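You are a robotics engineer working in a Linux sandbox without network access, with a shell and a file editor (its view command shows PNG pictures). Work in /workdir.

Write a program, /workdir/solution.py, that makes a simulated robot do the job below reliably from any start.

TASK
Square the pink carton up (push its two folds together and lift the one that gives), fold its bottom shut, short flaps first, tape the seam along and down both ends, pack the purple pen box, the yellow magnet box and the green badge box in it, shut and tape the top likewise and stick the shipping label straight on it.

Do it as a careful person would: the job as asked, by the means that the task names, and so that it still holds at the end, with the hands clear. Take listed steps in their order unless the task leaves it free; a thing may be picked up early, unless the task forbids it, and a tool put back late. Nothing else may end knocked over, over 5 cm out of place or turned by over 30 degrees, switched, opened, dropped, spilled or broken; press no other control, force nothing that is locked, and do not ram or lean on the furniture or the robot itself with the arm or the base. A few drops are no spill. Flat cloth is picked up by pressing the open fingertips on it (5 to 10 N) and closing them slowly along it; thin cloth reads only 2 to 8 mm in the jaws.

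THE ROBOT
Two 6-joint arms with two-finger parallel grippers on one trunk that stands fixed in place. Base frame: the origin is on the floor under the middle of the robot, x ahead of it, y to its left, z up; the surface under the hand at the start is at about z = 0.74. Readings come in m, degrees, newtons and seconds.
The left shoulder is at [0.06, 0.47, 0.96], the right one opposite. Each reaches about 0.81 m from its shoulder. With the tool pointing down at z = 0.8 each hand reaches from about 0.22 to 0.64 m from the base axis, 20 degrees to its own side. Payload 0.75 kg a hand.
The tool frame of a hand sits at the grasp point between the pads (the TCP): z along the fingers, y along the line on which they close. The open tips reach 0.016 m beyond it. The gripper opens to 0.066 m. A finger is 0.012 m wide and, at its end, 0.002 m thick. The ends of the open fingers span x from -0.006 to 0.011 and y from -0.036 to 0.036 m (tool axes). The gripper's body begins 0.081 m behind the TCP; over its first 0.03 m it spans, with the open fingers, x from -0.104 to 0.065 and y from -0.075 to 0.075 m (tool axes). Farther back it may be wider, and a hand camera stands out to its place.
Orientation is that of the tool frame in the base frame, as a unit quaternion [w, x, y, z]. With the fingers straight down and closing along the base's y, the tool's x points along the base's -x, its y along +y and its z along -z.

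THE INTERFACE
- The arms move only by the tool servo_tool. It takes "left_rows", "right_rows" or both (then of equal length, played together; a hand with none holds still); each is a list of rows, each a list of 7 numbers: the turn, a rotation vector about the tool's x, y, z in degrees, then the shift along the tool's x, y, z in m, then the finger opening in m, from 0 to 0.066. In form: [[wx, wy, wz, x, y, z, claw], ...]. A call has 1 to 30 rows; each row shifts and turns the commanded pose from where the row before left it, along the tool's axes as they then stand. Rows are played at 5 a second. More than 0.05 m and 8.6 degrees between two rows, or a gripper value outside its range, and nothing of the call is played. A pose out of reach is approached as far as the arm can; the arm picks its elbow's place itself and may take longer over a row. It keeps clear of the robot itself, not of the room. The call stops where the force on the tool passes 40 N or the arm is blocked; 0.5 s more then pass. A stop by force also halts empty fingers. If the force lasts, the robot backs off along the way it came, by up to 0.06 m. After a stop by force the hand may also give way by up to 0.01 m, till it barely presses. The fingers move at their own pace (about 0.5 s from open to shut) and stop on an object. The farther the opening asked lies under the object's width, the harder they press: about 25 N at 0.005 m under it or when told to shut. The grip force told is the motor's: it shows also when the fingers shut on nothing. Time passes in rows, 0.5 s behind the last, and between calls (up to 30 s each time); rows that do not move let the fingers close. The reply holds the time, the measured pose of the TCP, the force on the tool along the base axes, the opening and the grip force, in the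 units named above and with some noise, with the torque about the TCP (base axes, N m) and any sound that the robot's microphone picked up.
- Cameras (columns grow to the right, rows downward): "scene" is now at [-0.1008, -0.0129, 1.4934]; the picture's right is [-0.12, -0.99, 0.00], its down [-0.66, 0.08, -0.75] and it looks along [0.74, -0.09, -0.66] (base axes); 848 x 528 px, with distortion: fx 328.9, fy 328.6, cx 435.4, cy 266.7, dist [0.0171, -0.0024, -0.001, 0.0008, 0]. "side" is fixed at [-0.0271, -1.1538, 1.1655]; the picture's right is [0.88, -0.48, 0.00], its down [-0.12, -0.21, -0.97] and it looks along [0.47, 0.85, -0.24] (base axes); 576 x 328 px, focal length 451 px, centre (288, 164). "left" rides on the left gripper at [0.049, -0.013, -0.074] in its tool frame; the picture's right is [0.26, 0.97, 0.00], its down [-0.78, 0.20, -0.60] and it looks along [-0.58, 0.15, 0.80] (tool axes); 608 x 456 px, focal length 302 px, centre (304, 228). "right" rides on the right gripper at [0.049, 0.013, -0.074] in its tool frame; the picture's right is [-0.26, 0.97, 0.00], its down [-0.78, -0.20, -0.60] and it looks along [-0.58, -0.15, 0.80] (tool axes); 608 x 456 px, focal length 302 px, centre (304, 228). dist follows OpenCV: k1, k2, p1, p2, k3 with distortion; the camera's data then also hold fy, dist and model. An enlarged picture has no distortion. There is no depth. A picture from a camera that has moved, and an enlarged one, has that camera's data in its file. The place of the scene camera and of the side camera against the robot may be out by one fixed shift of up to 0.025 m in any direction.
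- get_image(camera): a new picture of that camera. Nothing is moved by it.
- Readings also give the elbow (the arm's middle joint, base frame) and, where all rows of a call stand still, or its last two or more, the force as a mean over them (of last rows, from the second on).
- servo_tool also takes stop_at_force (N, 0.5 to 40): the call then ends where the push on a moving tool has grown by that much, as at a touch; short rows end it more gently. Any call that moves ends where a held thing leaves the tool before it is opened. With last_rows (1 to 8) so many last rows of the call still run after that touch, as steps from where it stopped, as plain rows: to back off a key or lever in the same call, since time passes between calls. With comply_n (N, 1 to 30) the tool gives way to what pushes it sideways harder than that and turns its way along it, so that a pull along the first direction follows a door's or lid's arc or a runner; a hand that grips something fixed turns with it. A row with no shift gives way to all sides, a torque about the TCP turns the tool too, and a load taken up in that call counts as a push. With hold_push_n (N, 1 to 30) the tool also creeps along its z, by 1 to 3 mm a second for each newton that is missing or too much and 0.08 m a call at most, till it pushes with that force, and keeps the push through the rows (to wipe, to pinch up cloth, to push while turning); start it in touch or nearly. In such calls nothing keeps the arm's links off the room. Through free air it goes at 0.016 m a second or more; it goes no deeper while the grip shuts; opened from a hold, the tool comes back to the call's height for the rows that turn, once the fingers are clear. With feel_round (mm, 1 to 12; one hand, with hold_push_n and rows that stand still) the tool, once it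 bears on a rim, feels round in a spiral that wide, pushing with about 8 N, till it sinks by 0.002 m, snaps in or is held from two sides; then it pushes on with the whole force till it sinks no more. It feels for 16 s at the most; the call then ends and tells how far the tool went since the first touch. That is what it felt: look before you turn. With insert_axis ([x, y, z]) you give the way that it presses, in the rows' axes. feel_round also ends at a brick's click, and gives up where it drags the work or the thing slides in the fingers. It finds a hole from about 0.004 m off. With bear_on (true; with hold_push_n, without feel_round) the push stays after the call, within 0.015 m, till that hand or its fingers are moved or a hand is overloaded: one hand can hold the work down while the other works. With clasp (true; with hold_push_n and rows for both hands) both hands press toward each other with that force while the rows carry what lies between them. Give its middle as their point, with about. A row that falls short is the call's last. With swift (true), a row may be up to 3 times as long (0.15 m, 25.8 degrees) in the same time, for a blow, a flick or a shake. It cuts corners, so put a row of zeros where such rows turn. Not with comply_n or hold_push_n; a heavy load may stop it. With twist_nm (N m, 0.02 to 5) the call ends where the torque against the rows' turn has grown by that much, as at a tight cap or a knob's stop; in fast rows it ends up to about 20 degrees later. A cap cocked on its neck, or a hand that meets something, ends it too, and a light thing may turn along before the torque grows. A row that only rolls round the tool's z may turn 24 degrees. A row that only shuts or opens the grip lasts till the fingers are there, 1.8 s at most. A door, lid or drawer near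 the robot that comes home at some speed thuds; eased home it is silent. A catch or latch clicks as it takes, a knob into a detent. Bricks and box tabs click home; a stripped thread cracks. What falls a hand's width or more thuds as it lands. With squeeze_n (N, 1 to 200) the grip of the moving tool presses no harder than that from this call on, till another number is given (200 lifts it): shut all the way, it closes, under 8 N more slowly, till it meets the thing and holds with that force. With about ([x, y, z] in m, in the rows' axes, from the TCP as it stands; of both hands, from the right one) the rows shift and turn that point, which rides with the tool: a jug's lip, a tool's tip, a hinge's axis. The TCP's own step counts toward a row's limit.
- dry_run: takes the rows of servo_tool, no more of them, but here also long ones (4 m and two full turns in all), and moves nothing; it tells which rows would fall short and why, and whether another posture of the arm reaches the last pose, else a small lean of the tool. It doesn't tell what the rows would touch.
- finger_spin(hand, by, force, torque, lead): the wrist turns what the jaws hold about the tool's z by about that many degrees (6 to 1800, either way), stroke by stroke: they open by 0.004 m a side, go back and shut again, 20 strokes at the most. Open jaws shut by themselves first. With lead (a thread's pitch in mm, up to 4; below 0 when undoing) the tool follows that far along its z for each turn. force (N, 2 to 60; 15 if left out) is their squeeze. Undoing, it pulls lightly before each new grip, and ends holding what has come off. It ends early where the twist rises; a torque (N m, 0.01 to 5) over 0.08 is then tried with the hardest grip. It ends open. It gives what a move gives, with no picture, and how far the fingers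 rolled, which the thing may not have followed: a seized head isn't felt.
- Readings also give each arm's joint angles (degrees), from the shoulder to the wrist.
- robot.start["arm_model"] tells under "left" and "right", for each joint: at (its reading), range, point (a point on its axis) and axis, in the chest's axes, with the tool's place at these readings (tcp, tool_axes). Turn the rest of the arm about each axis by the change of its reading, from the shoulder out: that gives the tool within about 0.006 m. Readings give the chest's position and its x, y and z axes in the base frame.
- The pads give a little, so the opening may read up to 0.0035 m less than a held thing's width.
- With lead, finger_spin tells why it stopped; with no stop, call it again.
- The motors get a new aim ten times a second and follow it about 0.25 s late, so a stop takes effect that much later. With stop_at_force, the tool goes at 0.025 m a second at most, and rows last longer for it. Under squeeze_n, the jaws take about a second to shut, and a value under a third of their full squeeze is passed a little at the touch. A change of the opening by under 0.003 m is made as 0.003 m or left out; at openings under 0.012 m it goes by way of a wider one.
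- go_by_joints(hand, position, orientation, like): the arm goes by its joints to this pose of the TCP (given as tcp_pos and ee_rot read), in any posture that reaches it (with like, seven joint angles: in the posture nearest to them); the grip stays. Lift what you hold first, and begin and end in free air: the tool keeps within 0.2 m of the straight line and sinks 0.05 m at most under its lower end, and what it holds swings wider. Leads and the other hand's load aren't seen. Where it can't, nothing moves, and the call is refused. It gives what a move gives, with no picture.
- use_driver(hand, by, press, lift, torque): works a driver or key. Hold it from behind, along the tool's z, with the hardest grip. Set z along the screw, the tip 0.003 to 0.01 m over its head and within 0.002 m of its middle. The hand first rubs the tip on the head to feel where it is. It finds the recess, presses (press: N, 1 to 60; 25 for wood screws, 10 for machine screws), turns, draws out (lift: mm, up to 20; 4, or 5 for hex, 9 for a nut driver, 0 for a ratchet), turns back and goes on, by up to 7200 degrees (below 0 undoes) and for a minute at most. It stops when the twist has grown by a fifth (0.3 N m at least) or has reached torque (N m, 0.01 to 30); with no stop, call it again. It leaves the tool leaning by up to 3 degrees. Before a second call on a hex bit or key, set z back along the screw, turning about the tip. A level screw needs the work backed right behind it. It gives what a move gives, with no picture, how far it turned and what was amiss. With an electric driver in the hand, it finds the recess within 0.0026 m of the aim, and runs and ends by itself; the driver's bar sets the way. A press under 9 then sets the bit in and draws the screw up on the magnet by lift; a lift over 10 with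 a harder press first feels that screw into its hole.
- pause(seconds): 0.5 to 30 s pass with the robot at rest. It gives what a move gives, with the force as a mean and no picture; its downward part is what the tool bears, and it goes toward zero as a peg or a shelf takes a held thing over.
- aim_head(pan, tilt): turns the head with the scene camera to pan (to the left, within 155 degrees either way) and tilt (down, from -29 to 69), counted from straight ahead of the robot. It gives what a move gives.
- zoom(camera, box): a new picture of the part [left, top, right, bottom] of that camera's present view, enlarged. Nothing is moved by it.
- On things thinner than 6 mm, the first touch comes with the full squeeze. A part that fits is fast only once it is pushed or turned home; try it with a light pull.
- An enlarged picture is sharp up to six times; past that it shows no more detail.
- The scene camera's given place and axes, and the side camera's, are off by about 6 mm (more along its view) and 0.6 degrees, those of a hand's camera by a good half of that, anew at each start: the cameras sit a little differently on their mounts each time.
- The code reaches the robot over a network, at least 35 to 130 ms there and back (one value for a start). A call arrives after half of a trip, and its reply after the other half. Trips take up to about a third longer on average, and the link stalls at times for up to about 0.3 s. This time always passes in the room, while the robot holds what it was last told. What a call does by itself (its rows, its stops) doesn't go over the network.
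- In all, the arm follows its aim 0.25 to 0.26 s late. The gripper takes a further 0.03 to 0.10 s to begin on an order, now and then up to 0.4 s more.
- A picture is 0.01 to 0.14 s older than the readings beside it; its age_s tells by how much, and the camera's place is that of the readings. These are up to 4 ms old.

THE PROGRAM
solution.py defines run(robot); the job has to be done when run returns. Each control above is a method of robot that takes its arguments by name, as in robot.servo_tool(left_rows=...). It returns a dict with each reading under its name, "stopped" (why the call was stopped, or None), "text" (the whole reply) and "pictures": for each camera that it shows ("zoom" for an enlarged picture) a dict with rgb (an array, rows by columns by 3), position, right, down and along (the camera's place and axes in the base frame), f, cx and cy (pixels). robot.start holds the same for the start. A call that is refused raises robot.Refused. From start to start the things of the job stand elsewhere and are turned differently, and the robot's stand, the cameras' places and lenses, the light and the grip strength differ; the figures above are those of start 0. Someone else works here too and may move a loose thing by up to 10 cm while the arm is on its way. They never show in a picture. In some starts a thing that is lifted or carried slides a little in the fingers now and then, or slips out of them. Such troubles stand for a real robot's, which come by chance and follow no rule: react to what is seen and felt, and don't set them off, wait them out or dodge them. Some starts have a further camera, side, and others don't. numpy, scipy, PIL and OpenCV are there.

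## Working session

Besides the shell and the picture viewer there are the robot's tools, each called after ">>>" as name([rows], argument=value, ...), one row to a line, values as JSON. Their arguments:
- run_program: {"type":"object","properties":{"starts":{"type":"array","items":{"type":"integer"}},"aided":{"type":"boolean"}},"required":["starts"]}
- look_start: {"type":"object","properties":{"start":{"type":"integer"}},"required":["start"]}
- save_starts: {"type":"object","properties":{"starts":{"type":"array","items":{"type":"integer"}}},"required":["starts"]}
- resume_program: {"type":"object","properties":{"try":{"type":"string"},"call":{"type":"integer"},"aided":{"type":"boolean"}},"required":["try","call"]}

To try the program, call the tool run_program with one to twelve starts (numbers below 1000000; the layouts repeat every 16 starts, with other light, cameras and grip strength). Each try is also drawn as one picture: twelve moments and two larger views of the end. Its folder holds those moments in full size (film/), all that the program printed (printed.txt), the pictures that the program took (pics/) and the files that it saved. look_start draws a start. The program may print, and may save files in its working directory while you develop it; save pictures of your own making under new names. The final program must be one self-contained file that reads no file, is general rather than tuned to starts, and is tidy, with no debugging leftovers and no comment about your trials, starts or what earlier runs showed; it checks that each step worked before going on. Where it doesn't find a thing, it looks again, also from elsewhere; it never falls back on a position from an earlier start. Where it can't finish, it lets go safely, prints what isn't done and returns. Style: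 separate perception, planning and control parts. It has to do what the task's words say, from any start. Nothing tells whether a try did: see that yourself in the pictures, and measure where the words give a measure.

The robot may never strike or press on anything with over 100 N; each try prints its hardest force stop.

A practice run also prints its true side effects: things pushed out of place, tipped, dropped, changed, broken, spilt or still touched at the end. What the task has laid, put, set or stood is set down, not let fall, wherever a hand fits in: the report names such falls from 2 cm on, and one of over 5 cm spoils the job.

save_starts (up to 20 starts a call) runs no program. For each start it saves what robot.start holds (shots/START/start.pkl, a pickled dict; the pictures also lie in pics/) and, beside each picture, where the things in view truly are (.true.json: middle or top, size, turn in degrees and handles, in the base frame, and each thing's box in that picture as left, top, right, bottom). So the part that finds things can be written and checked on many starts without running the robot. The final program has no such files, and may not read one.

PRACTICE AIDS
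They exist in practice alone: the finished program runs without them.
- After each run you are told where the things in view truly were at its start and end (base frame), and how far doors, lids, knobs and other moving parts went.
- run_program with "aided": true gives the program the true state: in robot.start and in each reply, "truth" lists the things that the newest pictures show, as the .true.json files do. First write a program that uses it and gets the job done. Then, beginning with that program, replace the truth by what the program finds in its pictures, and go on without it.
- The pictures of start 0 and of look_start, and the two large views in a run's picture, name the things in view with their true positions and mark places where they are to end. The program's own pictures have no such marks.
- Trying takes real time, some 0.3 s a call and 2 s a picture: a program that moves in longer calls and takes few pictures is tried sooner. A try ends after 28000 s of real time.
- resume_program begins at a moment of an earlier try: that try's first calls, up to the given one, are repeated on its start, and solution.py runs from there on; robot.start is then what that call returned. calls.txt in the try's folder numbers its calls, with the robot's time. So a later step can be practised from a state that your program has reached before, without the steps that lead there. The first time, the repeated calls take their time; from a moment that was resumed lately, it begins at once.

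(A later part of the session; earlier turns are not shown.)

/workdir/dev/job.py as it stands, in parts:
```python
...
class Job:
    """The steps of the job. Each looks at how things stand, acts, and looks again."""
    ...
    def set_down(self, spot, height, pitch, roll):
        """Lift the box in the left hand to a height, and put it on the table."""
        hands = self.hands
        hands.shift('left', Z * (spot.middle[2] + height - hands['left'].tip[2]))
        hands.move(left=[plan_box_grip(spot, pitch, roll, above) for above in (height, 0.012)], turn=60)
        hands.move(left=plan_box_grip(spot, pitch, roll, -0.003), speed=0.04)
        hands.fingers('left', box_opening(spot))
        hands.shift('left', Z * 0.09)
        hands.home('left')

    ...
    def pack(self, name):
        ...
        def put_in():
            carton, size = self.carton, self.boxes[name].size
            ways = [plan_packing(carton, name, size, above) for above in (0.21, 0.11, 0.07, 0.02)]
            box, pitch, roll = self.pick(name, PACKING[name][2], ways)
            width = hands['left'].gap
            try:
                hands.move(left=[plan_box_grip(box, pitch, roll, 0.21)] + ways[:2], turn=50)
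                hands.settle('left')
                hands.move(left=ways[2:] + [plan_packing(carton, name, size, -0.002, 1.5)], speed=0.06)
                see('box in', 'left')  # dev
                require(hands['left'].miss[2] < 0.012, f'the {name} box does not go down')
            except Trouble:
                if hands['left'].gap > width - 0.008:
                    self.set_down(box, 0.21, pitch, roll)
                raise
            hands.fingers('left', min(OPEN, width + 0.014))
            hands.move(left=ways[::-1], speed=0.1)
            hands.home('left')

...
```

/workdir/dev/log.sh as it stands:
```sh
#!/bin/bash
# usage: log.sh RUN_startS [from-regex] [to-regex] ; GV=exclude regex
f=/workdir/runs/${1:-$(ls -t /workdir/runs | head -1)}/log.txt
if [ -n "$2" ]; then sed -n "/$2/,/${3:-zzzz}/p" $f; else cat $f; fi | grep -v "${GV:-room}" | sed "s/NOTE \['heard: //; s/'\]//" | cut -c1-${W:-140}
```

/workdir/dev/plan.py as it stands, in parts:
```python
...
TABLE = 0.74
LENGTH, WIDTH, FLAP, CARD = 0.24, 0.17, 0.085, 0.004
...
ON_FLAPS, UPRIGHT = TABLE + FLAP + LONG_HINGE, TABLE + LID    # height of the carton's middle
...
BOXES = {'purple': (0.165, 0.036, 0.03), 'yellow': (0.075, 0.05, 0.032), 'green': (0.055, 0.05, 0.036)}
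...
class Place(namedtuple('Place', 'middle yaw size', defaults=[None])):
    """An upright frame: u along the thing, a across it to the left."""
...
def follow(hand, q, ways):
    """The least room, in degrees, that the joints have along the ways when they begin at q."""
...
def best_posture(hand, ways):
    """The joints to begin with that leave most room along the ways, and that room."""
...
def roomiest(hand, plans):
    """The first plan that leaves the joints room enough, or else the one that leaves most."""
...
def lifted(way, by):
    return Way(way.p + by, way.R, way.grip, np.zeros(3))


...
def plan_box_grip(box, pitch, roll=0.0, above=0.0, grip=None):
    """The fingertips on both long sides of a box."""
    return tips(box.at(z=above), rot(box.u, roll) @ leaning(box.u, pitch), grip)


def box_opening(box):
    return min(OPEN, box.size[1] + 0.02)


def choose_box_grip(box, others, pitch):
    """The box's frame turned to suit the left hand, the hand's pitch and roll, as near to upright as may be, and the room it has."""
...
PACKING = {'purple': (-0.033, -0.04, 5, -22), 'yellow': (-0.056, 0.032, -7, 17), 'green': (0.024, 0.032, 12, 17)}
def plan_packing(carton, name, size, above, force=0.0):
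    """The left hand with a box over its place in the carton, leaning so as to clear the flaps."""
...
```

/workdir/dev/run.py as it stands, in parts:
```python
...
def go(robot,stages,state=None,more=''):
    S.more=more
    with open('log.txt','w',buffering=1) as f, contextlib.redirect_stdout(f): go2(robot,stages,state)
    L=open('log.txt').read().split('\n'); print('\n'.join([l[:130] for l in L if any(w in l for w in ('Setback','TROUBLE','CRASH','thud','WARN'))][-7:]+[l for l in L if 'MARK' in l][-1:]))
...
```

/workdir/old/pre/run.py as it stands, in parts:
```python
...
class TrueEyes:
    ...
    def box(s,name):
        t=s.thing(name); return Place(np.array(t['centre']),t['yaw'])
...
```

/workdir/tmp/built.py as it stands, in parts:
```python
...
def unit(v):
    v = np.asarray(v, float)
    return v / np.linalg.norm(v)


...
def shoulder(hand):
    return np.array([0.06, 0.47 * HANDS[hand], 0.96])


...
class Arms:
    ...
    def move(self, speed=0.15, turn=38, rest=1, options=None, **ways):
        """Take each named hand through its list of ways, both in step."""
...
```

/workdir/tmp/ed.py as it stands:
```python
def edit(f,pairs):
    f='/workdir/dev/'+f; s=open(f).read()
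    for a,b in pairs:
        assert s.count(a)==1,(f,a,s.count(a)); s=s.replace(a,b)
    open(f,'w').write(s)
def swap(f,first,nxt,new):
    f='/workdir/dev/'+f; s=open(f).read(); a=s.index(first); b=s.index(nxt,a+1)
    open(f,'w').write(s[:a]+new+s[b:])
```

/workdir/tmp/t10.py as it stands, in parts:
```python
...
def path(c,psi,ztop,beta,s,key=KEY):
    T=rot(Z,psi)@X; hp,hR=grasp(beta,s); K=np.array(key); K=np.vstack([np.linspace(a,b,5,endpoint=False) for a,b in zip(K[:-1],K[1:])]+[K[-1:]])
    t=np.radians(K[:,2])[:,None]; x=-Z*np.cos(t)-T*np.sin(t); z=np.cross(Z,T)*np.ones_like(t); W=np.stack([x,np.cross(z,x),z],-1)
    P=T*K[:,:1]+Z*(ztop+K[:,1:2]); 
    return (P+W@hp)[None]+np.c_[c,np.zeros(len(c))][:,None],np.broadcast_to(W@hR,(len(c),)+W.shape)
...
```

View /workdir/tmp/s.png

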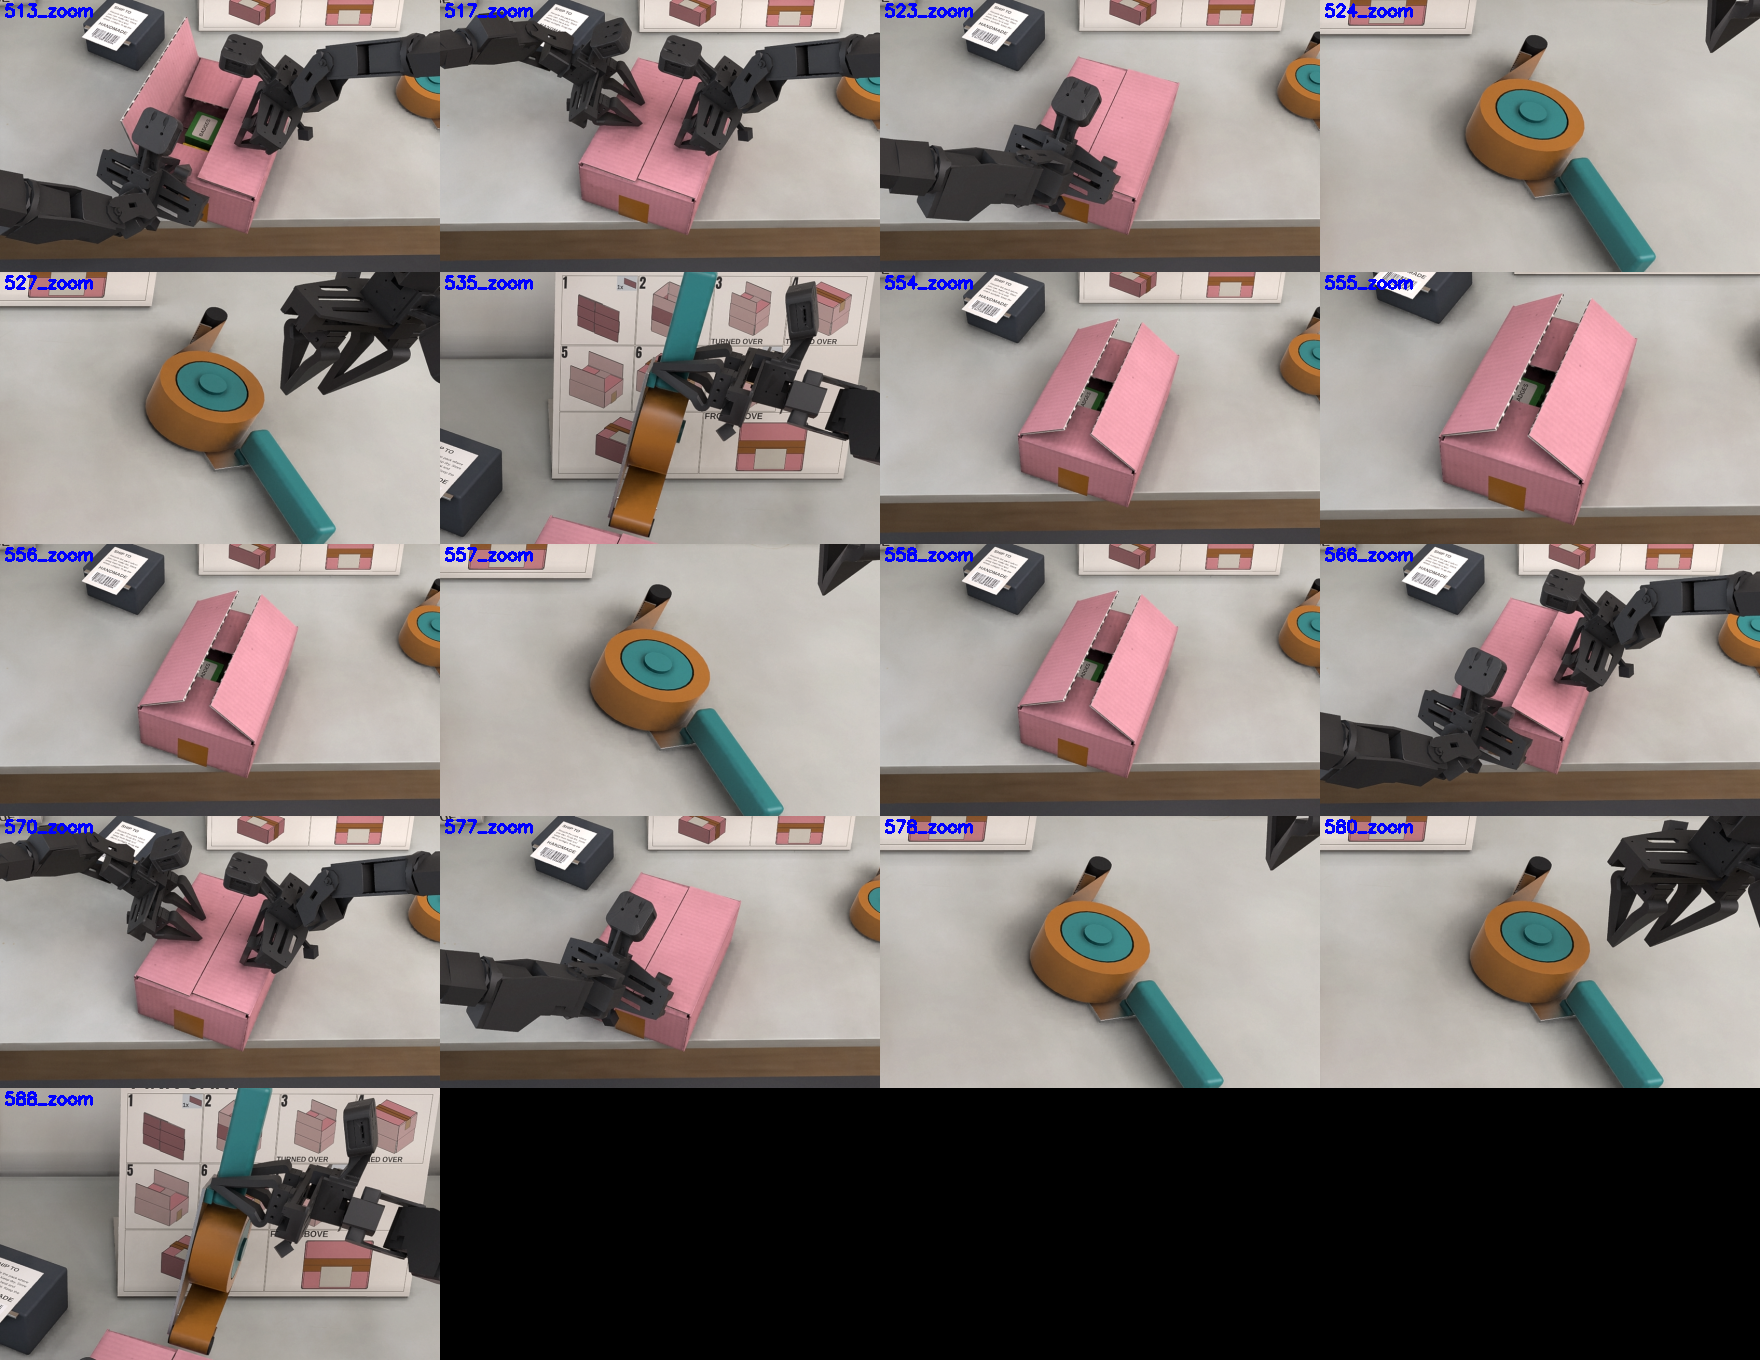

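```bash
cd /workdir; cat dev/run.py; cat dev/lab.py; cat tmp/park.py; cat tmp/mk_exp.sh
```

```text
"""Development runner: logs, marks for resuming, truth beside the program's own findings."""
import contextlib, pickle, time, traceback, types
import job, vision, core, cart, gunx, geo
from job import *
np.set_printoptions(precision=3,suppress=True,linewidth=220,legacy='1.25')
mm=lambda v:np.round(np.asarray(v)*1000).astype(int)
S=types.SimpleNamespace(n=0,t=0,tr={},seen={},j=None,more='',names=[],pic=0)
_call=core.Arms.call
def call(s,name,**kw):
    robot=s.robot; box={}
    class Spy:
        Refused=robot.Refused
        def __getattr__(_,n):
            def f(**k):
                S.n+=1; box['r']=r=getattr(robot,n)(**k); return r
            return f
    s.robot=Spy()
    try: return _call(s,name,**kw)
    finally:
        s.robot=robot; r=box.get('r')
        if r is not None:
            S.t=r.get('t',S.t)
            if 'truth' in r: S.tr={t['name']:t for t in r['truth']}; S.seen.update(S.tr)
            if r.get('stopped'): print('   STOP call',S.n,str(r['stopped'])[:150])
            odd=[l[:160] for l in r['text'].split('\n') if name in('servo_tool','go_by_joints','pause') and not l.startswith(('left_','right_','chest','head','t:','left joints','right joints','stops so far','stopped'))]
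            if odd: print('   NOTE',' '.join(odd).replace('heard: ',''))
            if (name=='zoom' or kw.get('camera') in HANDS) and S.j is not None and hasattr(S.j.eyes,'white') and S.j.eyes.correction.any():
                pickle.dump(dict(pic=list(r['pictures'].values())[0],truth=S.tr,white=S.j.eyes.white,cam=S.j.eyes.correction,arms={h:(a.p,a.R,a.q,a.gap) for h,a in s.arm.items()}),open(f'v{S.n:03d}.pkl','wb'))
        else: print('   REFUSED',name)
core.Arms.call=call
def truth_line(tag):
    try:
        c,R,th=cart.pose(S.tr)
        print('     true',tag,mm(c),'hd %.0f'%heading(R[:,0]),'e',np.round(R[:,2],2),'th %.0f'%th,' '.join(''.join(w[0] for w in n.split()[2:4])+':%.0f'%t['now'] for n,t in sorted(S.tr.items()) if n.endswith('flap') and abs(t['now'])>2))
    except Exception as e: pass
_carton=Eyes.carton
def carton(s,guess,flaps):
    print('   call',S.n+1,end=''); out=_carton(s,guess,flaps); truth_line(''); return out
Eyes.carton=carton
def show(tag,hands):
    for h in hands:
        a=S.j.hands[h]; print(f'   {tag:14s}{h[0].upper()}',mm(a.tip),'miss',mm(a.miss),'F',np.round(a.force).astype(int),'gap %.1f'%(a.gap*1000),'call',S.n)
def mark(name):
    S.names.append(name); name+=str(S.names.count(name)) if S.names.count(name)>1 else ''
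    j=S.j; robot=j.hands.robot; j.hands.robot=None
    pickle.dump(dict(job=j,n=S.n,names=S.names,seen=S.seen),open(name+'.pkl','wb')); j.hands.robot=robot; print('MARK',name,'call',S.n,'t %.0f'%S.t)
class B:
    tr=property(lambda s:S.tr); pos=lambda s,h:S.j.hands[h].p; ori=lambda s,h:S.j.hands[h].R
def see(tag,*a):
    j=S.j
    if tag=='mark': return mark(a[0])
    if tag=='setback':
        j.eyes.view(*j.eyes.WHOLE) if hasattr(j.eyes,'white') else 0; return truth_line('setback call %d'%S.n)
    if tag=='pressed':
        l,r=j.hands['left'],j.hands['right']; return print('   pressed',a[1],'d',mm(np.linalg.norm(l.tip-r.tip)))
    if tag=='gun rolled':
        g,st=a[:2]; st=tuple(round(float(x),3) for x in st); r=g.arm; c=j.carton; Bm=np.array([c.u,c.a,Z])
        print('   roll',str(st).replace(' ',''),'tw%.0f'%a[2],'miss',mm(Bm@r.miss),'track',mm(Bm@(g.track.middle-c.middle)),'F',np.round(Bm@r.force).astype(int),'gap %.1f'%(r.gap*1000),'%.0fN'%r.reading['right_finger_force'],'call',S.n,end=' ')
        if 'gun' in S.more:
            j.eyes.view(r.tip+Z*0.05,0.17)
            try:
                cc,R,th=cart.pose(S.tr); P,tl,ro=gunx.truegun(B(),-c.u); print('true',mm(Bm@(P-cc-Z*LID)),'tilt %.0f roll %.0f'%(tl,ro),'mv',mm(Bm@(cc-c.middle))[:2],end='')
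            except Exception as e: pass
        return print()
    show(tag,a)
    if 'peek' in S.more: j.eyes.view(j.hands[a[0]].tip,0.2); truth_line(tag)
job.see=see
ALL='survey clear_table stand_up seal turn_over purple yellow green seal2 stick_label tidy_gun'.split()
def go(robot,stages,state=None,more=''):
    S.more=more
    with open('log.txt','w',buffering=1) as f, contextlib.redirect_stdout(f): go2(robot,stages,state)
    L=open('log.txt').read().split('\n'); print('\n'.join([l[:130] for l in L if any(w in l for w in ('Setback','TROUBLE','CRASH','thud','WARN'))][-7:]+[l for l in L if 'MARK' in l][-1:]))
def go2(robot,stages,state):
    S.tr={t['name']:t for t in robot.start.get('truth',[])}; S.seen=dict(S.tr); S.n=0; S.names=[]
    if state:
        d=pickle.load(open(state,'rb')); S.j=j=d['job']; j.hands.robot=robot; getattr(j,'gun',j).__dict__.setdefault('taken',False); S.n,S.names,S.seen=d['n'],d['names'],d['seen']
    else: S.j=j=Job(robot)
    steps=dict(zip(ALL,(s for _,s in j.steps())))
    if isinstance(stages,str):
        out=[]
        for w in stages.split():
            if '..' in w: a,z=w.split('..'); out+=ALL[ALL.index(a) if a else 0:ALL.index(z)+1 if z else None]
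            else: out.append(w)
        stages=out
    for st in stages:
        name=st if isinstance(st,str) else st.__name__
        try: (steps.get(st) or getattr(j,st))() if isinstance(st,str) else st(j)
        except Trouble as e: print('TROUBLE',name,e); j.withdraw(); return
        except Exception as e: print('CRASH',repr(e),[(f.name,f.lineno) for f in traceback.extract_tb(e.__traceback__)][-3:]); return
        mark(name.rstrip('2'))
from core import *
import pickle, json
import cart, gunx, geo
np.set_printoptions(precision=3,suppress=True,linewidth=200)
mm=lambda v:np.round(np.asarray(v)*1000).astype(int)
class Lab(Arms):
    def __init__(s,robot,state=None):
        super().__init__(robot); s.n=0; s.mem={}; s.pics={}; s.tr={t['name']:t for t in robot.start.get('truth',[])}; s.seen=dict(s.tr); s.t=0
        if state:
            d=pickle.load(open(state,'rb')); s.n,s.mem=d['n'],d['mem']
            if 'arm' in d: s.arm=d['arm']
            else:
                for h in HANDS:
                    s[h].aim=d['cmd'][h]; s[h].grip=d['grip'][h]; s[h].way=Way(*d['cmd'][h],d['grip'][h],np.zeros(3))
    def mark(s,name):
        pickle.dump(dict(arm=s.arm,n=s.n,mem=s.mem),open(name+'.pkl','wb')); print('MARK',name,'call',s.n,'t',s.t)
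    def call(s,name,**kw):
        k=len(s.sounds); r=super().call(name,**kw); s.n+=1; s.t=r.get('t',s.t)
        if 'truth' in r: s.tr={t['name']:t for t in r['truth']}; s.seen.update(s.tr)
        if r.get('stopped'): print('   STOP',r['stopped'][:150])
        odd=[l[:160] for l in r['text'].split('\n') if name in('servo_tool','go_by_joints') and not l.startswith(('left_','right_','chest','head','t:','left joints','right joints','stops so far','stopped'))]
        if odd: print('   NOTE',odd)
        return r
    def pos(s,h): return s[h].p
    def ori(s,h): return s[h].R
    def show(s,tag='',hands=HANDS):
        for h in hands:
            a=s[h]; print(f'{tag:9s}{h[0].upper()}',mm(a.p),'err',mm(a.p-a.way.p),'dq',np.round(a.q-a.joints,1),'F',np.round(a.force).astype(int),'gap %.0f'%(a.gap*1000),'q',np.round(a.q).astype(int))
    def image(s,cam):
        p=s.call('get_image',camera=cam)['pictures'][cam]; s.pics[cam]=p; return p
    def zoom(s,cam,P,half):
        if cam not in s.pics: s.pics[cam]=s.robot.start['pictures'][cam] if cam in s.robot.start.get('pictures',{}) else s.image(cam)
        p=s.pics[cam]; d=np.array(P)-p['position']; k=p['f']/(d@p['along'])
        u,v=p['cx']+k*d@p['right'], p['cy']+k*d@p['down']
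        H,W=p['rgb'].shape[:2]; hh=min(half*k,H/2-1); w=hh*W/H
        u=np.clip(u,w,W-w); v=np.clip(v,hh,H-hh)
        return s.call('zoom',camera=cam,box=[int(u-w),int(v-hh),int(u+w),int(v+hh)])['pictures']['zoom']
    def look(s,*a,**k): return cart.look(s,*a,**k)
import sys,pickle,time; sys.path.insert(0,'/workdir/dev')
from plan import *
L=pickle.load(open('/workdir/tmp/layouts.pkl','rb'))
def scene(s):
    d=L[s]; boxes={n:Place(np.array(d[n][0]),wrap(d[n][1],180),BOXES[n]) for n in BOXES}
    lab=Place(np.array(d['shipping'][0]),wrap(d['shipping'][1]+90,180)); feeder=Place(lab.at(0.012,0,-FEEDER[2]/2),lab.yaw,FEEDER)
    p=d.get('pink',([0.47,-0.11,0],-90)); f=Place(np.r_[p[0][:2],TABLE+0.004],p[1]); flat=Place(f.at(WIDTH/2),p[1],(LENGTH+WIDTH,2*(LID+FLAP),0.008))
    return boxes,feeder,flat
def play(boxes,feeder,flat,tag):
    out=[]
    for _ in range(9):
        way=[n for n,b in boxes.items() if outline(b)[:,1].min()<0.21]
        if not way: break
        n=max(way,key=lambda n:boxes[n].middle[1]); others=[b for k,b in boxes.items() if k!=n]+[feeder,flat]
        for left in (2,1,0):
            g,room=choose_box_grip(boxes[n],others,0)
            if room>0 or not left: break
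            w=plan_box_drag(boxes[n],others); by=w[4].p-w[2].p
            out.append(f'DRAG {n[0]} room {max(room,-1)*1000:.0f} by {np.round(by[:2]*1000)} hand {min(hand_room(x,others) for x in w[2:5])*1000:.0f} joints {best_posture("left",w)[1]:.0f}')
            boxes[n]=boxes[n]._replace(middle=boxes[n].middle+by)
        if g is None: out.append('OUT OF REACH'); break
        spot,lift=plan_parking(g[0],others); boxes[n]=spot
        out.append(f'{n[0]} room {room*1000:.0f} {g[1:]} -> {np.round(spot.middle[:2],2)} lift {lift} gap {distance_to(outline(spot),others)*1000:.0f}')
    c=Place(np.array([0.385,0.015,UPRIGHT]),-20,(LENGTH+2*CARD,WIDTH+2*CARD)); pk=[]
    for n in list(BOXES):
        g,room=choose_box_grip(boxes[n],[b for k,b in boxes.items() if k!=n]+[feeder,c],PACKING[n][2]); del boxes[n]
        pk.append(f'{n[0]}{max(room,-1)*1000:.0f}{g and g[1:]}')
    print(tag,' | '.join(out),'|| pack',' '.join(pk))
if __name__=='__main__':
    for s in range(16): play(*scene(s),s)
    b,f,fl=scene(4); b['purple']=b['purple']._replace(middle=np.array([0.596,0.192,0.755])); t=time.time(); play(b,f,fl,116); print(time.time()-t)
    if len(sys.argv)>1:
        rng=np.random.default_rng(1); k=0
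        while k<int(sys.argv[1]):
            s=rng.integers(16); b,f,fl=scene(s); n=list(BOXES)[rng.integers(3)]
            b[n]=b[n]._replace(middle=b[n].middle+along(rng.uniform(0,360))*rng.uniform(.03,.1))
            others=[x for m,x in b.items() if m!=n]+[f,fl._replace(size=fl.size[:2])]
            if not 0.002<distance_to(outline(b[n]),others)<0.02 or outline(b[n])[:,0].min()<0.3: continue
            k+=1; play(b,f,fl,f'{s}{n[0]}{np.round(b[n].middle[:2],2)}')
#!/bin/bash
# usage: mk_exp.sh RUN_startS/mark
cat > /workdir/solution.py <<F
import sys; sys.path.insert(0,'/workdir/dev')
from run import *
def exp(j):
    j.tape(); j.withdraw(); c=j.look(); v=j.eyes.view(c.middle,0.18)
    print('SEAM',seam_tape(v,c),end_is_taped(v,c,-1),end_is_taped(j.hand_look('right',plan_far_look(c)),c,1))
def run(robot): go(robot,[exp],'/workdir/runs/$1.pkl','gun')
F
```

```bash
cd /workdir; ls runs | grep '^138' | head -3; W=170 dev/log.sh 138_start85 'long2' 'seal2' | head -60
```

```text
138_start85
138_start86
138_start87
MARK long2 call 428 t 755
   gun misfit [0.18] [ 0.652 -0.535  0.769] [0. 0. 1.]
   gun misfit [0.18] [ 0.651 -0.535  0.769] [0. 0. 1.]
   gun gripped   R [ 458 -531  748] miss [ 0 -1 -1] F [1 0 1] gap 23.0 call 435
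   roll (0.162,-0.025,-15.0) tw0 miss [0 2 5] track [ 5 -5  0] F [-4 -2 -4] gap 21.9 18N call 438 
   held [-2.  3. 13.] 0.16
   roll (0.156,-0.025,-32.0) tw0 miss [1 1 4] track [ 5 -5  0] F [-4 -2 -3] gap 21.9 19N call 440 
   roll (0.142,-0.025,-33.0) tw0 miss [-1  1 -8] track [ 5 -5  0] F [ 6  2 -6] gap 21.9 19N call 442 
   roll (0.136,-0.025,-33.0,-4.8,1.5) tw0 miss [-16   7  -9] track [ 5 -5  0] F [ 7  2 -6] gap 23.9 21N call 443 
   NOTE rip
   roll (0.136,-0.025,-33.0,-4.8,1.5) tw9 miss [-13   7 -11] track [ 1 -5  0] F [ 9  3 -5] gap 26.9 22N call 444 
   roll (0.156,-0.003,-20.0) tw0 miss [-1 -1 -6] track [ 1 -5  0] F [ 5  3 -6] gap 21.9 21N call 445 
   held [-1.  3. 17.] 0.17
   roll (0.156,-0.003,-32.0) tw0 miss [1 0 1] track [ 1 -5  0] F [-5 -1 -4] gap 21.9 20N call 447 
   roll (0.142,-0.003,-33.0) tw0 miss [-2  2 -6] track [ 1 -5  0] F [ 4  0 -6] gap 21.9 21N call 449 
   NOTE rip
   roll (0.136,-0.003,-33.0,-4.8,1.5) tw0 miss [-17   7 -10] track [ 1 -5  0] F [ 7  2 -6] gap 24.8 21N call 450 
   roll (0.134,0.03,-5.0) tw0 miss [-2  0 -7] track [5 0 0] F [ 5  3 -4] gap 21.9 21N call 451 
   roll (0.11,0.028,9.606,-0.5,0.0,0.0) tw0 miss [-5  1 -6] track [5 0 0] F [ 4  3 -4] gap 21.9 21N call 452 
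   held [-0.  2. 23.] 0.18
   NOTE rip
   roll (0.102,0.012,15.606,-0.5,6.0,0.0) tw0 miss [1 5 9] track [5 0 0] F [2 1 7] gap 21.9 21N call 454 
   bear ('right',) -9
   bear ('right',) 1
   NOTE rip
   roll (0.065,0.012,21.212,0.0,5.138) tw0 miss [ 3 -2 -1] track [6 0 9] F [2 2 2] gap 21.9 21N call 456 
   bear ('right',) 1
   NOTE rip
   roll (0.03,0.012,26.429,0.0,5.138) tw0 miss [ 4 -4 -2] track [6 0 9] F [2 1 2] gap 21.9 20N call 457 
   bear ('right',) 1
   NOTE rip
   roll (-0.01,0.012,32.143,0.0,5.138) tw0 miss [ 2 -3 -2] track [6 0 9] F [0 2 0] gap 21.9 21N call 460 
   bear ('right',) 2
   NOTE rip
   roll (-0.05,0.012,37.667,0.0,5.138) tw0 miss [-1 -3 -2] track [6 0 9] F [0 2 1] gap 21.9 20N call 461 
   bear ('right',) 2
   NOTE rip
   roll (-0.09,0.012,43.0,0.0,5.138) tw0 miss [ 1 -4 -4] track [6 0 9] F [ 1 -1  2] gap 22.1 21N call 462 
   bear ('right',) 4
   bear ('right',) 1
   NOTE rip
   roll (-0.11,0.012,45.0,0.0,5.138) tw0 miss [ 1 -5 -6] track [6 0 5] F [ 2 -2  0] gap 22.5 21N call 464 
   NOTE rip
   roll (-0.122,0.012,45.0,0.0,5.138) tw0 miss [ 1 -4 -5] track [6 0 5] F [ 2 -3  0] gap 22.5 21N call 465 
   roll (-0.134,0.012,45.0,0.0,5.138) tw0 miss [ 1 -3 -6] track [6 0 5] F [ 2 -1  1] gap 22.5 21N call 466 
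   roll (-0.146,0.012,45.0,0.0,5.138) tw0 miss [ 2 -4 -5] track [6 0 5] F [ 1 -3  1] gap 22.5 21N call 467 
   roll (-0.158,0.012,45.0,0.0,5.138) tw0 miss [ -3  -8 -15] track [6 0 5] F [ 1 -2 -3] gap 23.0 21N call 468 
   roll (-0.137,-0.032,61.0) tw0 miss [-1  0  0] track [-25   0   5] F [ 0 -1 -3] gap 23.0 21N call 469 
   roll (-0.136,-0.032,62.0,3.3,1.4) tw-0 miss [12 -5 -3] track [-25   0   5] F [ 0 -2 -3] gap 23.0 21N call 471 
   roll (-0.136,-0.032,62.0,3.3,1.4) tw-5 miss [ 6 -1 -3] track [-21   0   5] F [-3  0 -3] gap 24.4 21N call 472 
   NOTE rip
   roll (-0.136,-0.032,62.0,3.3,1.4) tw-10 miss [ 2 -1 -4] track [-17   0   5] F [-4  0 -3] gap 26.0 22N call 473 
   NOTE rip, snap, rip
   roll (-0.136,-0.05,61.0,4.0,1.6) tw-13 miss [ 3 -2 -5] track [-17   0   5] F [-5  0 -2] gap 27.4 21N call 474 
   NOTE snap, rip
   roll (-0.136,-0.05,48.0,3.0) tw-18 miss [-4  0 -4] track [-17   0   5] F [-8  3 -7] gap 29.0 21N call 475 
   NOTE snap
   gun laid      R [ 439 -536  748] miss [-3  0 -5] F [ 3 -1 -1] gap 21.9 call 483
   call 487   carton [0.031] [ 391. -109.] [-23.  90.  92.  91.  85.  86.]
     true  [ 394 -112  792] hd 157 e [ 0.01  0.   -1.  ] th 90 ft:90 lt:97
```

```bash
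cd /workdir; cat > tmp/e1.py <<'E'
import sys; sys.path.insert(0,'tmp')
from ed import *
edit('plan.py',[('''def box_opening(box):''','''def plan_box_lift(box, pitch, roll, height):
    """Straight up from its place, and on to a height as much nearer to the shoulder as the arm needs."""
    inward = unit((shoulder('left') - box.middle) * [1, 1, 0])
    low, high = (plan_box_grip(box, pitch, roll, above) for above in (min(height, 0.09), height))
    return roomiest('left', ([low, lifted(high, inward * nearer * (height > 0.1))] for nearer in (0, 0.04, 0.08, 0.12)))


def box_opening(box):''')])
edit('job.py',[('''        hands.move(left=[plan_box_grip(spot, pitch, roll, above) for above in (height, 0.012)], turn=60)''',
'''        hands.move(left=plan_box_lift(spot, pitch, roll, height)[::-1] + [plan_box_grip(spot, pitch, roll, 0.012)], turn=60)'''),
('''hands.move(left=[plan_box_grip(box, pitch, roll, 0.21)] + ways[:2], turn=50)''','''hands.move(left=plan_box_lift(box, pitch, roll, 0.21) + ways[:2], turn=50)''')])
E
python3 tmp/e1.py
cat > tmp/lift.py <<'E'
import sys; sys.path.insert(0,'/workdir/dev')
from plan import *
c=Place(np.array([0.385,0.015,UPRIGHT]),-20,(LENGTH+2*CARD,WIDTH+2*CARD))
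far=[Place(np.array([2,2,1.]),0,(0.1,0.1,0.1))]
rng=np.random.default_rng(0); bad0=bad1=n=0; worst=[]
for x in np.arange(0.34,0.66,0.03):
  row=[]
  for y in np.arange(0.22,0.52,0.04):
    r0=r1=99
    for name in BOXES:
      for yaw in (-15,-25,-5,rng.uniform(-90,90)):
        b=Place(np.array([x,y,TABLE+BOXES[name][2]/2]),yaw,BOXES[name])
        g,room=choose_box_grip(b,far,PACKING[name][2])
        if g is None: r0=r1=-99; continue
        ways=[plan_packing(c,name,b.size,a) for a in (0.21,0.11,0.07,0.02)]
        q=best_posture('left',[plan_box_grip(*g,a) for a in (0.09,0,0.09)]+ways)[0]
        pre=[plan_box_grip(*g,a) for a in (0.09,0)]
        r0=min(r0,follow('left',q,pre+[plan_box_grip(*g,0.21)]+ways)); r1=min(r1,follow('left',q,pre+plan_box_lift(*g,0.21)+ways))
    row.append(f'{r0:4.0f}/{r1:<4.0f}')
  print(f'{x:.2f}',' '.join(row))
E
python3 tmp/lift.py
```

```text
0.34   17/17     16/16     13/13     11/11      9/9       8/8       9/9       9/9   
0.37   17/17     17/17     15/15     14/14     12/12     11/11     11/11     11/11  
0.40   17/17     17/17     17/17     17/17     15/15     14/14     14/14     15/15  
0.43   17/17     17/17     17/17     17/17     17/17     17/17     17/17     17/17  
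0.46   17/17     17/17     17/17     17/17     17/17     17/17     17/17     17/17  
0.49   17/17     17/17     17/17     17/17     17/17     17/17     17/17     17/17  
0.52   11/12     17/17     17/17     17/17     17/17     17/17     17/17     17/17  
0.55  -90/10      1/15     14/14     17/17     17/17     17/17     17/17     17/17  
0.58  -90/11    -90/11    -90/11     -4/14      7/16     12/13     13/13     13/13  
0.61  -90/9     -90/8     -90/11     -4/13    -90/8     -90/9     -90/10    -90/10  
0.64  -90/9     -90/10    -90/10    -90/10    -90/11    -90/9     -90/10    -90/10  
```

```bash
cd /workdir; cat > tmp/e1.py <<'E'
import sys; sys.path.insert(0,'tmp')
from ed import *
swap('plan.py','def plan_box_lift','def box_opening','''def plan_box_lift(box, pitch, roll, height):
    """Straight up from among the other things, and on to a height, slanting toward the shoulder as much as the arm needs."""
    straight, inward = min(height, 0.09), unit((shoulder('left') - box.middle) * [1, 1, 0])
    low, high = (plan_box_grip(box, pitch, roll, above) for above in (straight, height))
    return roomiest('left', ([low, lifted(high, inward * slant * (height - straight))] for slant in (0, 0.3, 0.6, 1)))


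''')
E
python3 tmp/e1.py; sed -n '/def plan_box_lift/,/def choose_box_grip/p' dev/plan.py; python3 tmp/lift.py | tail -4
dev/snap.sh; cat > solution.py <<'F'
import sys; sys.path.insert(0,'/workdir/dev')
from run import *
_a=Job.achieve
Job.achieve=lambda s,c,a,t,tries=4:_a(s,c,a,t,3 if tries==11 else tries)
def run(robot): go(robot,'..seal2',None,'gun')
F
```

```text
def plan_box_lift(box, pitch, roll, height):
    """Straight up from among the other things, and on to a height, slanting toward the shoulder as much as the arm needs."""
    straight, inward = min(height, 0.09), unit((shoulder('left') - box.middle) * [1, 1, 0])
    low, high = (plan_box_grip(box, pitch, roll, above) for above in (straight, height))
    return roomiest('left', ([low, lifted(high, inward * slant * (height - straight))] for slant in (0, 0.3, 0.6, 1)))


def box_opening(box):
    return min(OPEN, box.size[1] + 0.02)


def choose_box_grip(box, others, pitch):
0.55  -90/10      1/15     14/14     17/17     17/17     17/17     17/17     17/17  
0.58  -90/11    -90/11    -90/11     -4/14      7/16     12/13     13/13     13/13  
0.61  -90/9     -90/8     -90/11     -4/13    -90/8     -90/9     -90/10    -90/10  
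0.64  -90/9     -90/10    -90/10    -90/10    -90/11    -90/9     -90/10    -90/10  
```

>>> run_program(starts=[131,132], aided=true)

```text
start 131: the program ran to its end; ended at 1149 s after 678 calls; force stops 0; side effects: none; picture: runs/149_start131/film.png
truly, at the start (base frame, m): pink carton middle [0.503, -0.128, 0.742], turned -87.0 degrees; purple pen box middle [0.416, 0.164, 0.755], turned -177.0 degrees; pink carton inside top [0.458, -0.13, 0.828], turned -87.0 degrees; yellow magnet box middle [0.366, 0.046, 0.756], turned -11.0 degrees; green badge box middle [0.477, 0.062, 0.758], turned -46.0 degrees; shipping label middle [0.653, 0.085, 0.815], turned -119.0 degrees; pink carton back bottom flap middle [0.417, -0.302, 0.752], turned to 0.0 degrees (shut 90.0, open 0.0); pink carton front bottom flap middle [0.409, -0.132, 0.742], turned to 0.0 degrees (shut 90.0, open 0.0); pink carton left bottom flap middle [0.411, -0.097, 0.749], turned to 0.0 degrees (shut 90.0, open 0.0); pink carton back wall middle [0.511, -0.297, 0.752], turned to 178.0 degrees (shut 90.0, open 0.0); pink carton left wall middle [0.501, -0.093, 0.749], turned to 2.0 degrees (shut 90.0, open 0.0); pink carton back top flap middle [0.605, -0.293, 0.752], turned to 0.0 degrees (shut 90.0, open 0.0); pink carton front top flap middle [0.597, -0.123, 0.742], turned to 0.0 degrees (shut 90.0, open 0.0); pink carton left top flap middle [0.591, -0.088, 0.749], turned to 0.0 degrees (shut 90.0, open 0.0); teal tape gun middle [0.494, -0.516, 0.769], turned 10.0 degrees
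truly, at the end (base frame, m): pink carton middle [0.369, -0.186, 0.792], turned 157.0 degrees; purple pen box middle [0.355, -0.127, 0.762], turned 156.0 degrees; pink carton inside top [0.404, -0.106, 0.748], turned 157.0 degrees; yellow magnet box middle [0.365, -0.05, 0.763], turned -23.0 degrees; green badge box middle [0.435, -0.083, 0.764], turned -22.0 degrees; shipping label middle [0.653, 0.085, 0.815], turned -119.0 degrees; teal tape gun middle [0.488, -0.512, 0.769], turned 9.0 degrees; pink carton front top flap middle [0.383, -0.154, 0.869], turned to 53.5 degrees (shut 90.0, open 0.0); pink carton left top flap middle [0.472, -0.138, 0.834], turned to 96.7 degrees (shut 90.0, open 0.0)
truly, parts that move: pink carton back bottom flap turns from 90 (shut) to 0 (open) degrees: 0 at the start, -38.9 to 90.4 on the way, 90 at the end; pink carton front bottom flap turns from 90 (shut) to 0 (open) degrees: 0 at the start, -37.8 to 90.3 on the way, 90 at the end; pink carton left bottom flap turns from 90 (shut) to 0 (open) degrees: 0 at the start, 0 to 150.5 on the way, 89.7 at the end; pink carton back wall turns from 90 (shut) to 0 (open) degrees: 178 at the start, 45 to 178 on the way, 92.3 at the end; pink carton left wall turns from 90 (shut) to 0 (open) degrees: 2 at the start, 2 to 135 on the way, 87.7 at the end; pink carton back top flap turns from 90 (shut) to 0 (open) degrees: 0 at the start, -46.1 to 90.3 on the way, 53.4 at the end; pink carton front top flap turns from 90 (shut) to 0 (open) degrees: 0 at the start, -43.5 to 90.4 on the way, 53.5 at the end; pink carton left top flap turns from 90 (shut) to 0 (open) degrees: 0 at the start, 0 to 158.6 on the way, 96.7 at the end
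/workdir/dev/cart.py:17: UserWarning: Optimal rotation is not uniquely or poorly defined for the given sets of vectors.
  R=Rot.align_vectors(B-B.mean(0),A-A.mean(0))[0].as_matrix(); c=B.mean(0)-R@A.mean(0)
Setback: stopped in row 5 (left hand): the held thing left the tool; the commanded pose is now the measured one
Setback: the fingers have missed the green box
Setback: the tape has torn
Setback: the tape has torn
Setback: the tape has torn
TROUBLE seal2 the seam is not taped
MARK long4 call 640 t 1084

start 132: the program ran to its end; ended at 997 s after 586 calls; force stops 0; side effects: none; picture: runs/149_start132/film.png
truly, at the start (base frame, m): pink carton middle [0.41, -0.113, 0.742], turned -78.0 degrees; purple pen box middle [0.503, 0.227, 0.755], turned -177.0 degrees; pink carton inside top [0.366, -0.122, 0.828], turned -78.0 degrees; yellow magnet box middle [0.338, 0.079, 0.756], turned 107.0 degrees; green badge box middle [0.449, 0.088, 0.758], turned -108.0 degrees; shipping label middle [0.609, 0.097, 0.815], turned -92.0 degrees; pink carton front bottom flap middle [0.318, -0.132, 0.742], turned to 0.0 degrees (shut 90.0, open 0.0); pink carton back bottom flap middle [0.352, -0.298, 0.752], turned to 0.0 degrees (shut 90.0, open 0.0); pink carton left bottom flap middle [0.315, -0.097, 0.749], turned to 0.0 degrees (shut 90.0, open 0.0); pink carton back wall middle [0.444, -0.279, 0.752], turned to 178.0 degrees (shut 90.0, open 0.0); pink carton left wall middle [0.403, -0.078, 0.749], turned to 2.0 degrees (shut 90.0, open 0.0); pink carton right bottom flap middle [0.363, -0.332, 0.745], turned to -0.0 degrees (shut 90.0, open 0.0); pink carton right wall middle [0.451, -0.314, 0.745], turned to 2.0 degrees (shut 90.0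, open 0.0); pink carton front top flap middle [0.502, -0.094, 0.742], turned to 0.0 degrees (shut 90.0, open 0.0); pink carton left top flap middle [0.491, -0.06, 0.749], turned to 0.0 degrees (shut 90.0, open 0.0); pink carton back top flap middle [0.536, -0.26, 0.752], turned to 0.0 degrees (shut 90.0, open 0.0)
truly, at the end (base frame, m): pink carton middle [0.352, -0.17, 0.792], turned 149.0 degrees; purple pen box middle [0.344, -0.113, 0.762], turned 150.0 degrees; pink carton inside top [0.396, -0.095, 0.748], turned 149.0 degrees; yellow magnet box middle [0.364, -0.036, 0.763], turned 151.0 degrees; green badge box middle [0.431, -0.074, 0.764], turned -29.0 degrees; shipping label middle [0.609, 0.097, 0.815], turned -92.0 degrees; teal tape gun middle [0.495, -0.512, 0.769], turned 8.0 degrees; pink carton front top flap middle [0.374, -0.132, 0.843], turned to 90.2 degrees (shut 90.0, open 0.0); pink carton left top flap middle [0.46, -0.135, 0.834], turned to 96.4 degrees (shut 90.0, open 0.0)
truly, parts that move: pink carton front bottom flap turns from 90 (shut) to 0 (open) degrees: 0 at the start, -39.7 to 90.3 on the way, 90 at the end; pink carton back bottom flap turns from 90 (shut) to 0 (open) degrees: 0 at the start, -40.3 to 90.4 on the way, 90 at the end; pink carton left bottom flap turns from 90 (shut) to 0 (open) degrees: 0 at the start, 0 to 144.4 on the way, 89.7 at the end; pink carton back wall turns from 90 (shut) to 0 (open) degrees: 178 at the start, 45 to 178 on the way, 92.3 at the end; pink carton left wall turns from 90 (shut) to 0 (open) degrees: 2 at the start, 2 to 135 on the way, 87.7 at the end; pink carton right bottom flap turns from 90 (shut) to 0 (open) degrees: -0 at the start, -0 to 157.8 on the way, 89.7 at the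 end; pink carton right wall turns from 90 (shut) to 0 (open) degrees: 2 at the start, 2 to 135 on the way, 87.7 at the end; pink carton front top flap turns from 90 (shut) to 0 (open) degrees: 0 at the start, -44.9 to 90.4 on the way, 90.2 at the end
Setback: the tape gun has slid in the fingers
MARK seal2 call 586 t 997
```

```bash
cd /workdir; grep -n MARK runs/149_start131/log.txt; GV='room\|gun misfit' W=200 dev/log.sh 149_start131 'MARK long2' | head -70
```

```text
10:MARK survey call 63 t 65
20:MARK clear_table call 109 t 126
42:MARK stand_up call 165 t 214
59:MARK short call 193 t 287
66:MARK work call 206 t 312
78:MARK long call 223 t 351
145:MARK seal call 323 t 488
167:MARK turn_over call 358 t 554
176:MARK purple call 376 t 580
193:MARK yellow call 410 t 627
209:MARK green call 443 t 673
226:MARK short2 call 470 t 745
233:MARK work2 call 483 t 770
247:MARK long2 call 501 t 817
269:MARK work3 call 539 t 879
283:MARK long3 call 557 t 928
314:MARK work4 call 622 t 1037
328:MARK long4 call 640 t 1084
MARK long2 call 501 t 817
   gun gripped   R [ 443 -537  749] miss [-1  0  0] F [0 0 3] gap 22.4 call 508
   roll (0.162,-0.03,-15.0) tw0 miss [-1  3  4] track [ 5 -5  0] F [-4 -3 -3] gap 21.8 23N call 511 true [169   2 -29] tilt -14 roll -1 mv [1 3]
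   held [-1. -0. 15.] 0.17
   roll (0.156,-0.03,-32.0) tw0 miss [1 1 4] track [ 5 -5  0] F [-5 -2 -3] gap 21.8 24N call 514 true [164   1 -29] tilt -31 roll -1 mv [1 3]
   roll (0.142,-0.03,-33.0) tw0 miss [ -3  -1 -10] track [ 5 -5  0] F [ 6  3 -6] gap 21.8 24N call 517 true [146  -1 -42] tilt -34 roll -1 mv [1 3]
   NOTE rip, snap, rip
   roll (0.136,-0.03,-33.0,-4.8,1.5) tw0 miss [-13   6 -13] track [ 5 -5  0] F [ 9  3 -6] gap 23.1 25N call 519 true [135  10 -53] tilt -30 roll 0 mv [0 3]
   NOTE snap
   gun laid      R [ 434 -539  750] miss [-3  3  1] F [1 1 6] gap 21.8 call 528
Setback: the tape has torn
     true setback call 532 [375 -87 792] hd 180 e [ 0.  0. -1.] th 90 ft:54
   call 535   carton [0.03] [398. -93.] [-19.  90.  56.  54.  85.  86.]
     true  [375 -87 792] hd 180 e [ 0.  0. -1.] th 90 ft:54
   tape 00000000000000000023333333350000100000000000000000000000
   call 537   carton [0.029] [398. -93.] [-19.  90.  56.  53.  85.  85.]
     true  [375 -87 792] hd 180 e [ 0.  0. -1.] th 90 ft:54
   call 539   carton [0.029] [398. -93.] [-18.  90.  57.  53.  85.  85.]
     true  [375 -87 792] hd 180 e [ 0.  0. -1.] th 90 ft:54
MARK work3 call 539 t 879
   bear ('left',) -7
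   bear ('left',) 0
   first flap    L [311 -40 852] miss [-9 -3  0] F [0 0 6] gap 13.8 call 546
   first flap    R [ 374 -115  864] miss [ 5  0 16] F [-12 -13  31] gap 39.0 call 546
   call 547   carton [0.079] [403. -81.] [-20.  90.  90.  78.  85.  85.]
     true  [404 -77 792] hd 160 e [-0.  0. -1.] th 88 bb:90 bt:90 fb:90 ft:69 lt:97 rb:90 rt:90
   second flap   L [411 -51 852] miss [2 1 3] F [ 0  2 13] gap 40.3 call 549
   second flap   R [ 374 -112  851] miss [5 2 3] F [ 2  2 13] gap 39.6 call 549
   call 551   carton [0.019] [404. -76.] [-20.  90.  91.  78.  85.  85.]
     true  [405 -74 792] hd 159 e [ 0. -0. -1.] th 88 bb:90 bt:90 fb:90 ft:90 lb:90 lt:97 rb:90 rt:90
   straddle      L [334 -52 852] miss [ 0 -2  1] F [-1  1 15] gap 66.0 call 556
   call 557   carton [0.051] [404. -77.] [-21.  90.  94.  89.  85.  84.]
     true  [405 -74 792] hd 159 e [ 0. -0. -1.] th 88 bb:90 bt:90 fb:90 ft:90 lb:90 lt:97 rb:90 rt:90
MARK long3 call 557 t 928
   gun gripped   R [ 437 -527  748] miss [-1  0 -1] F [0 0 3] gap 22.4 call 564
   roll (0.162,-0.029,-15.0) tw0 miss [-3  2  2] track [ 5 -5  0] F [-4 -3 -3] gap 21.8 23N call 567 true [166   0 -28] tilt -15 roll -0 mv [0 3]
   held [-0. -0. 15.] 0.18
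   roll (0.156,-0.029,-32.0) tw0 miss [-1  0  4] track [ 5 -5  0] F [-6 -2 -3] gap 21.8 23N call 570 true [162  -1 -27] tilt -32 roll -0 mv [0 3]
   roll (0.142,-0.029,-33.0) tw0 miss [-1 -2 -9] track [ 5 -5  0] F [ 6  4 -6] gap 21.8 23N call 573 true [147  -3 -40] tilt -34 roll -0 mv [0 3]
   NOTE rip, snap, rip
   roll (0.136,-0.029,-33.0,-4.8,1.5) tw0 miss [-14   5 -15] track [ 5 -5  0] F [ 8  3 -6] gap 23.1 25N call 575 true [135   8 -53] tilt -30 roll 0 mv [0 3]
   NOTE snap
   gun laid      R [ 433 -542  746] miss [-4  0 -4] F [ 2 -1  1] gap 22.1 call 584
Setback: the tape has torn
     true setback call 588 [375 -70 792] hd 180 e [ 0.  0. -1.] th 90 ft:54
   call 591   carton [0.027] [402. -78.] [-21.  90.  56.  54.  85.  85.]
     true  [375 -70 792] hd 180 e [ 0.  0. -1.] th 90 ft:54
   tape 00000000000000000003333333360000100000000000000000000000
   call 593   carton [0.026] [403. -78.] [-21.  90.  55.  53.  85.  85.]
     true  [375 -70 792] hd 180 e [ 0.  0. -1.] th 90 ft:54
   call 595   carton [0.027] [402. -78.] [-21.  90.  56.  53.  85.  85.]
     true  [375 -70 792] hd 180 e [ 0.  0. -1.] th 90 ft:54
   gun fetched   R [ 529 -528  748] miss [-1 -2 -1] F [0 0 1] gap 21.8 call 603
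   gun hangs     R [ 529 -528  748] miss [-1 -2 -1] F [1 0 4] gap 21.8 call 604
   gun laid      R [ 449 -541  747] miss [ 1  1 -1] F [3 1 5] gap 21.7 call 606
   call 611   carton [0.027] [402. -78.] [-21.  90.  56.  53.  85.  85.]
     true  [375 -70 792] hd 180 e [ 0.  0. -1.] th 90 ft:54
   bear ('left', 'right') 0
   call 622   carton [0.027] [ 398. -110.] [-24.  90.  56.  53.  85.  84.]
     true  [ 401 -108  792] hd 157 e [ 0.01  0.   -1.  ] th 90 ft:53 lt:97
MARK work4 call 622 t 1037
   bear ('left',) -7
   bear ('left',) 0
   first flap    L [316 -53 853] miss [-9 -5  1] F [ 0 -2  6] gap 14.0 call 629
   first flap    R [ 366 -133  850] miss [-2 -4  2] F [-8 -8 20] gap 39.8 call 629
   call 630   carton [0.044] [ 399. -111.] [-24.  90.  77.  90.  85.  84.]
     true  [ 400 -107  792] hd 156 e [ 0. -0. -1.] th 88 bb:90 bt:90 fb:90 ft:90 lb:90 lt:97 rb:90 rt:91
   second flap   L [409 -82 852] miss [2 0 3] F [ 3 -2 10] gap 39.9 call 632
   second flap   R [ 367 -130  850] miss [ 0 -1  2] F [-4 -6 18] gap 39.8 call 632
   call 634   carton [0.019] [ 400. -108.] [-23.  90.  91.  90.  85.  84.]
```

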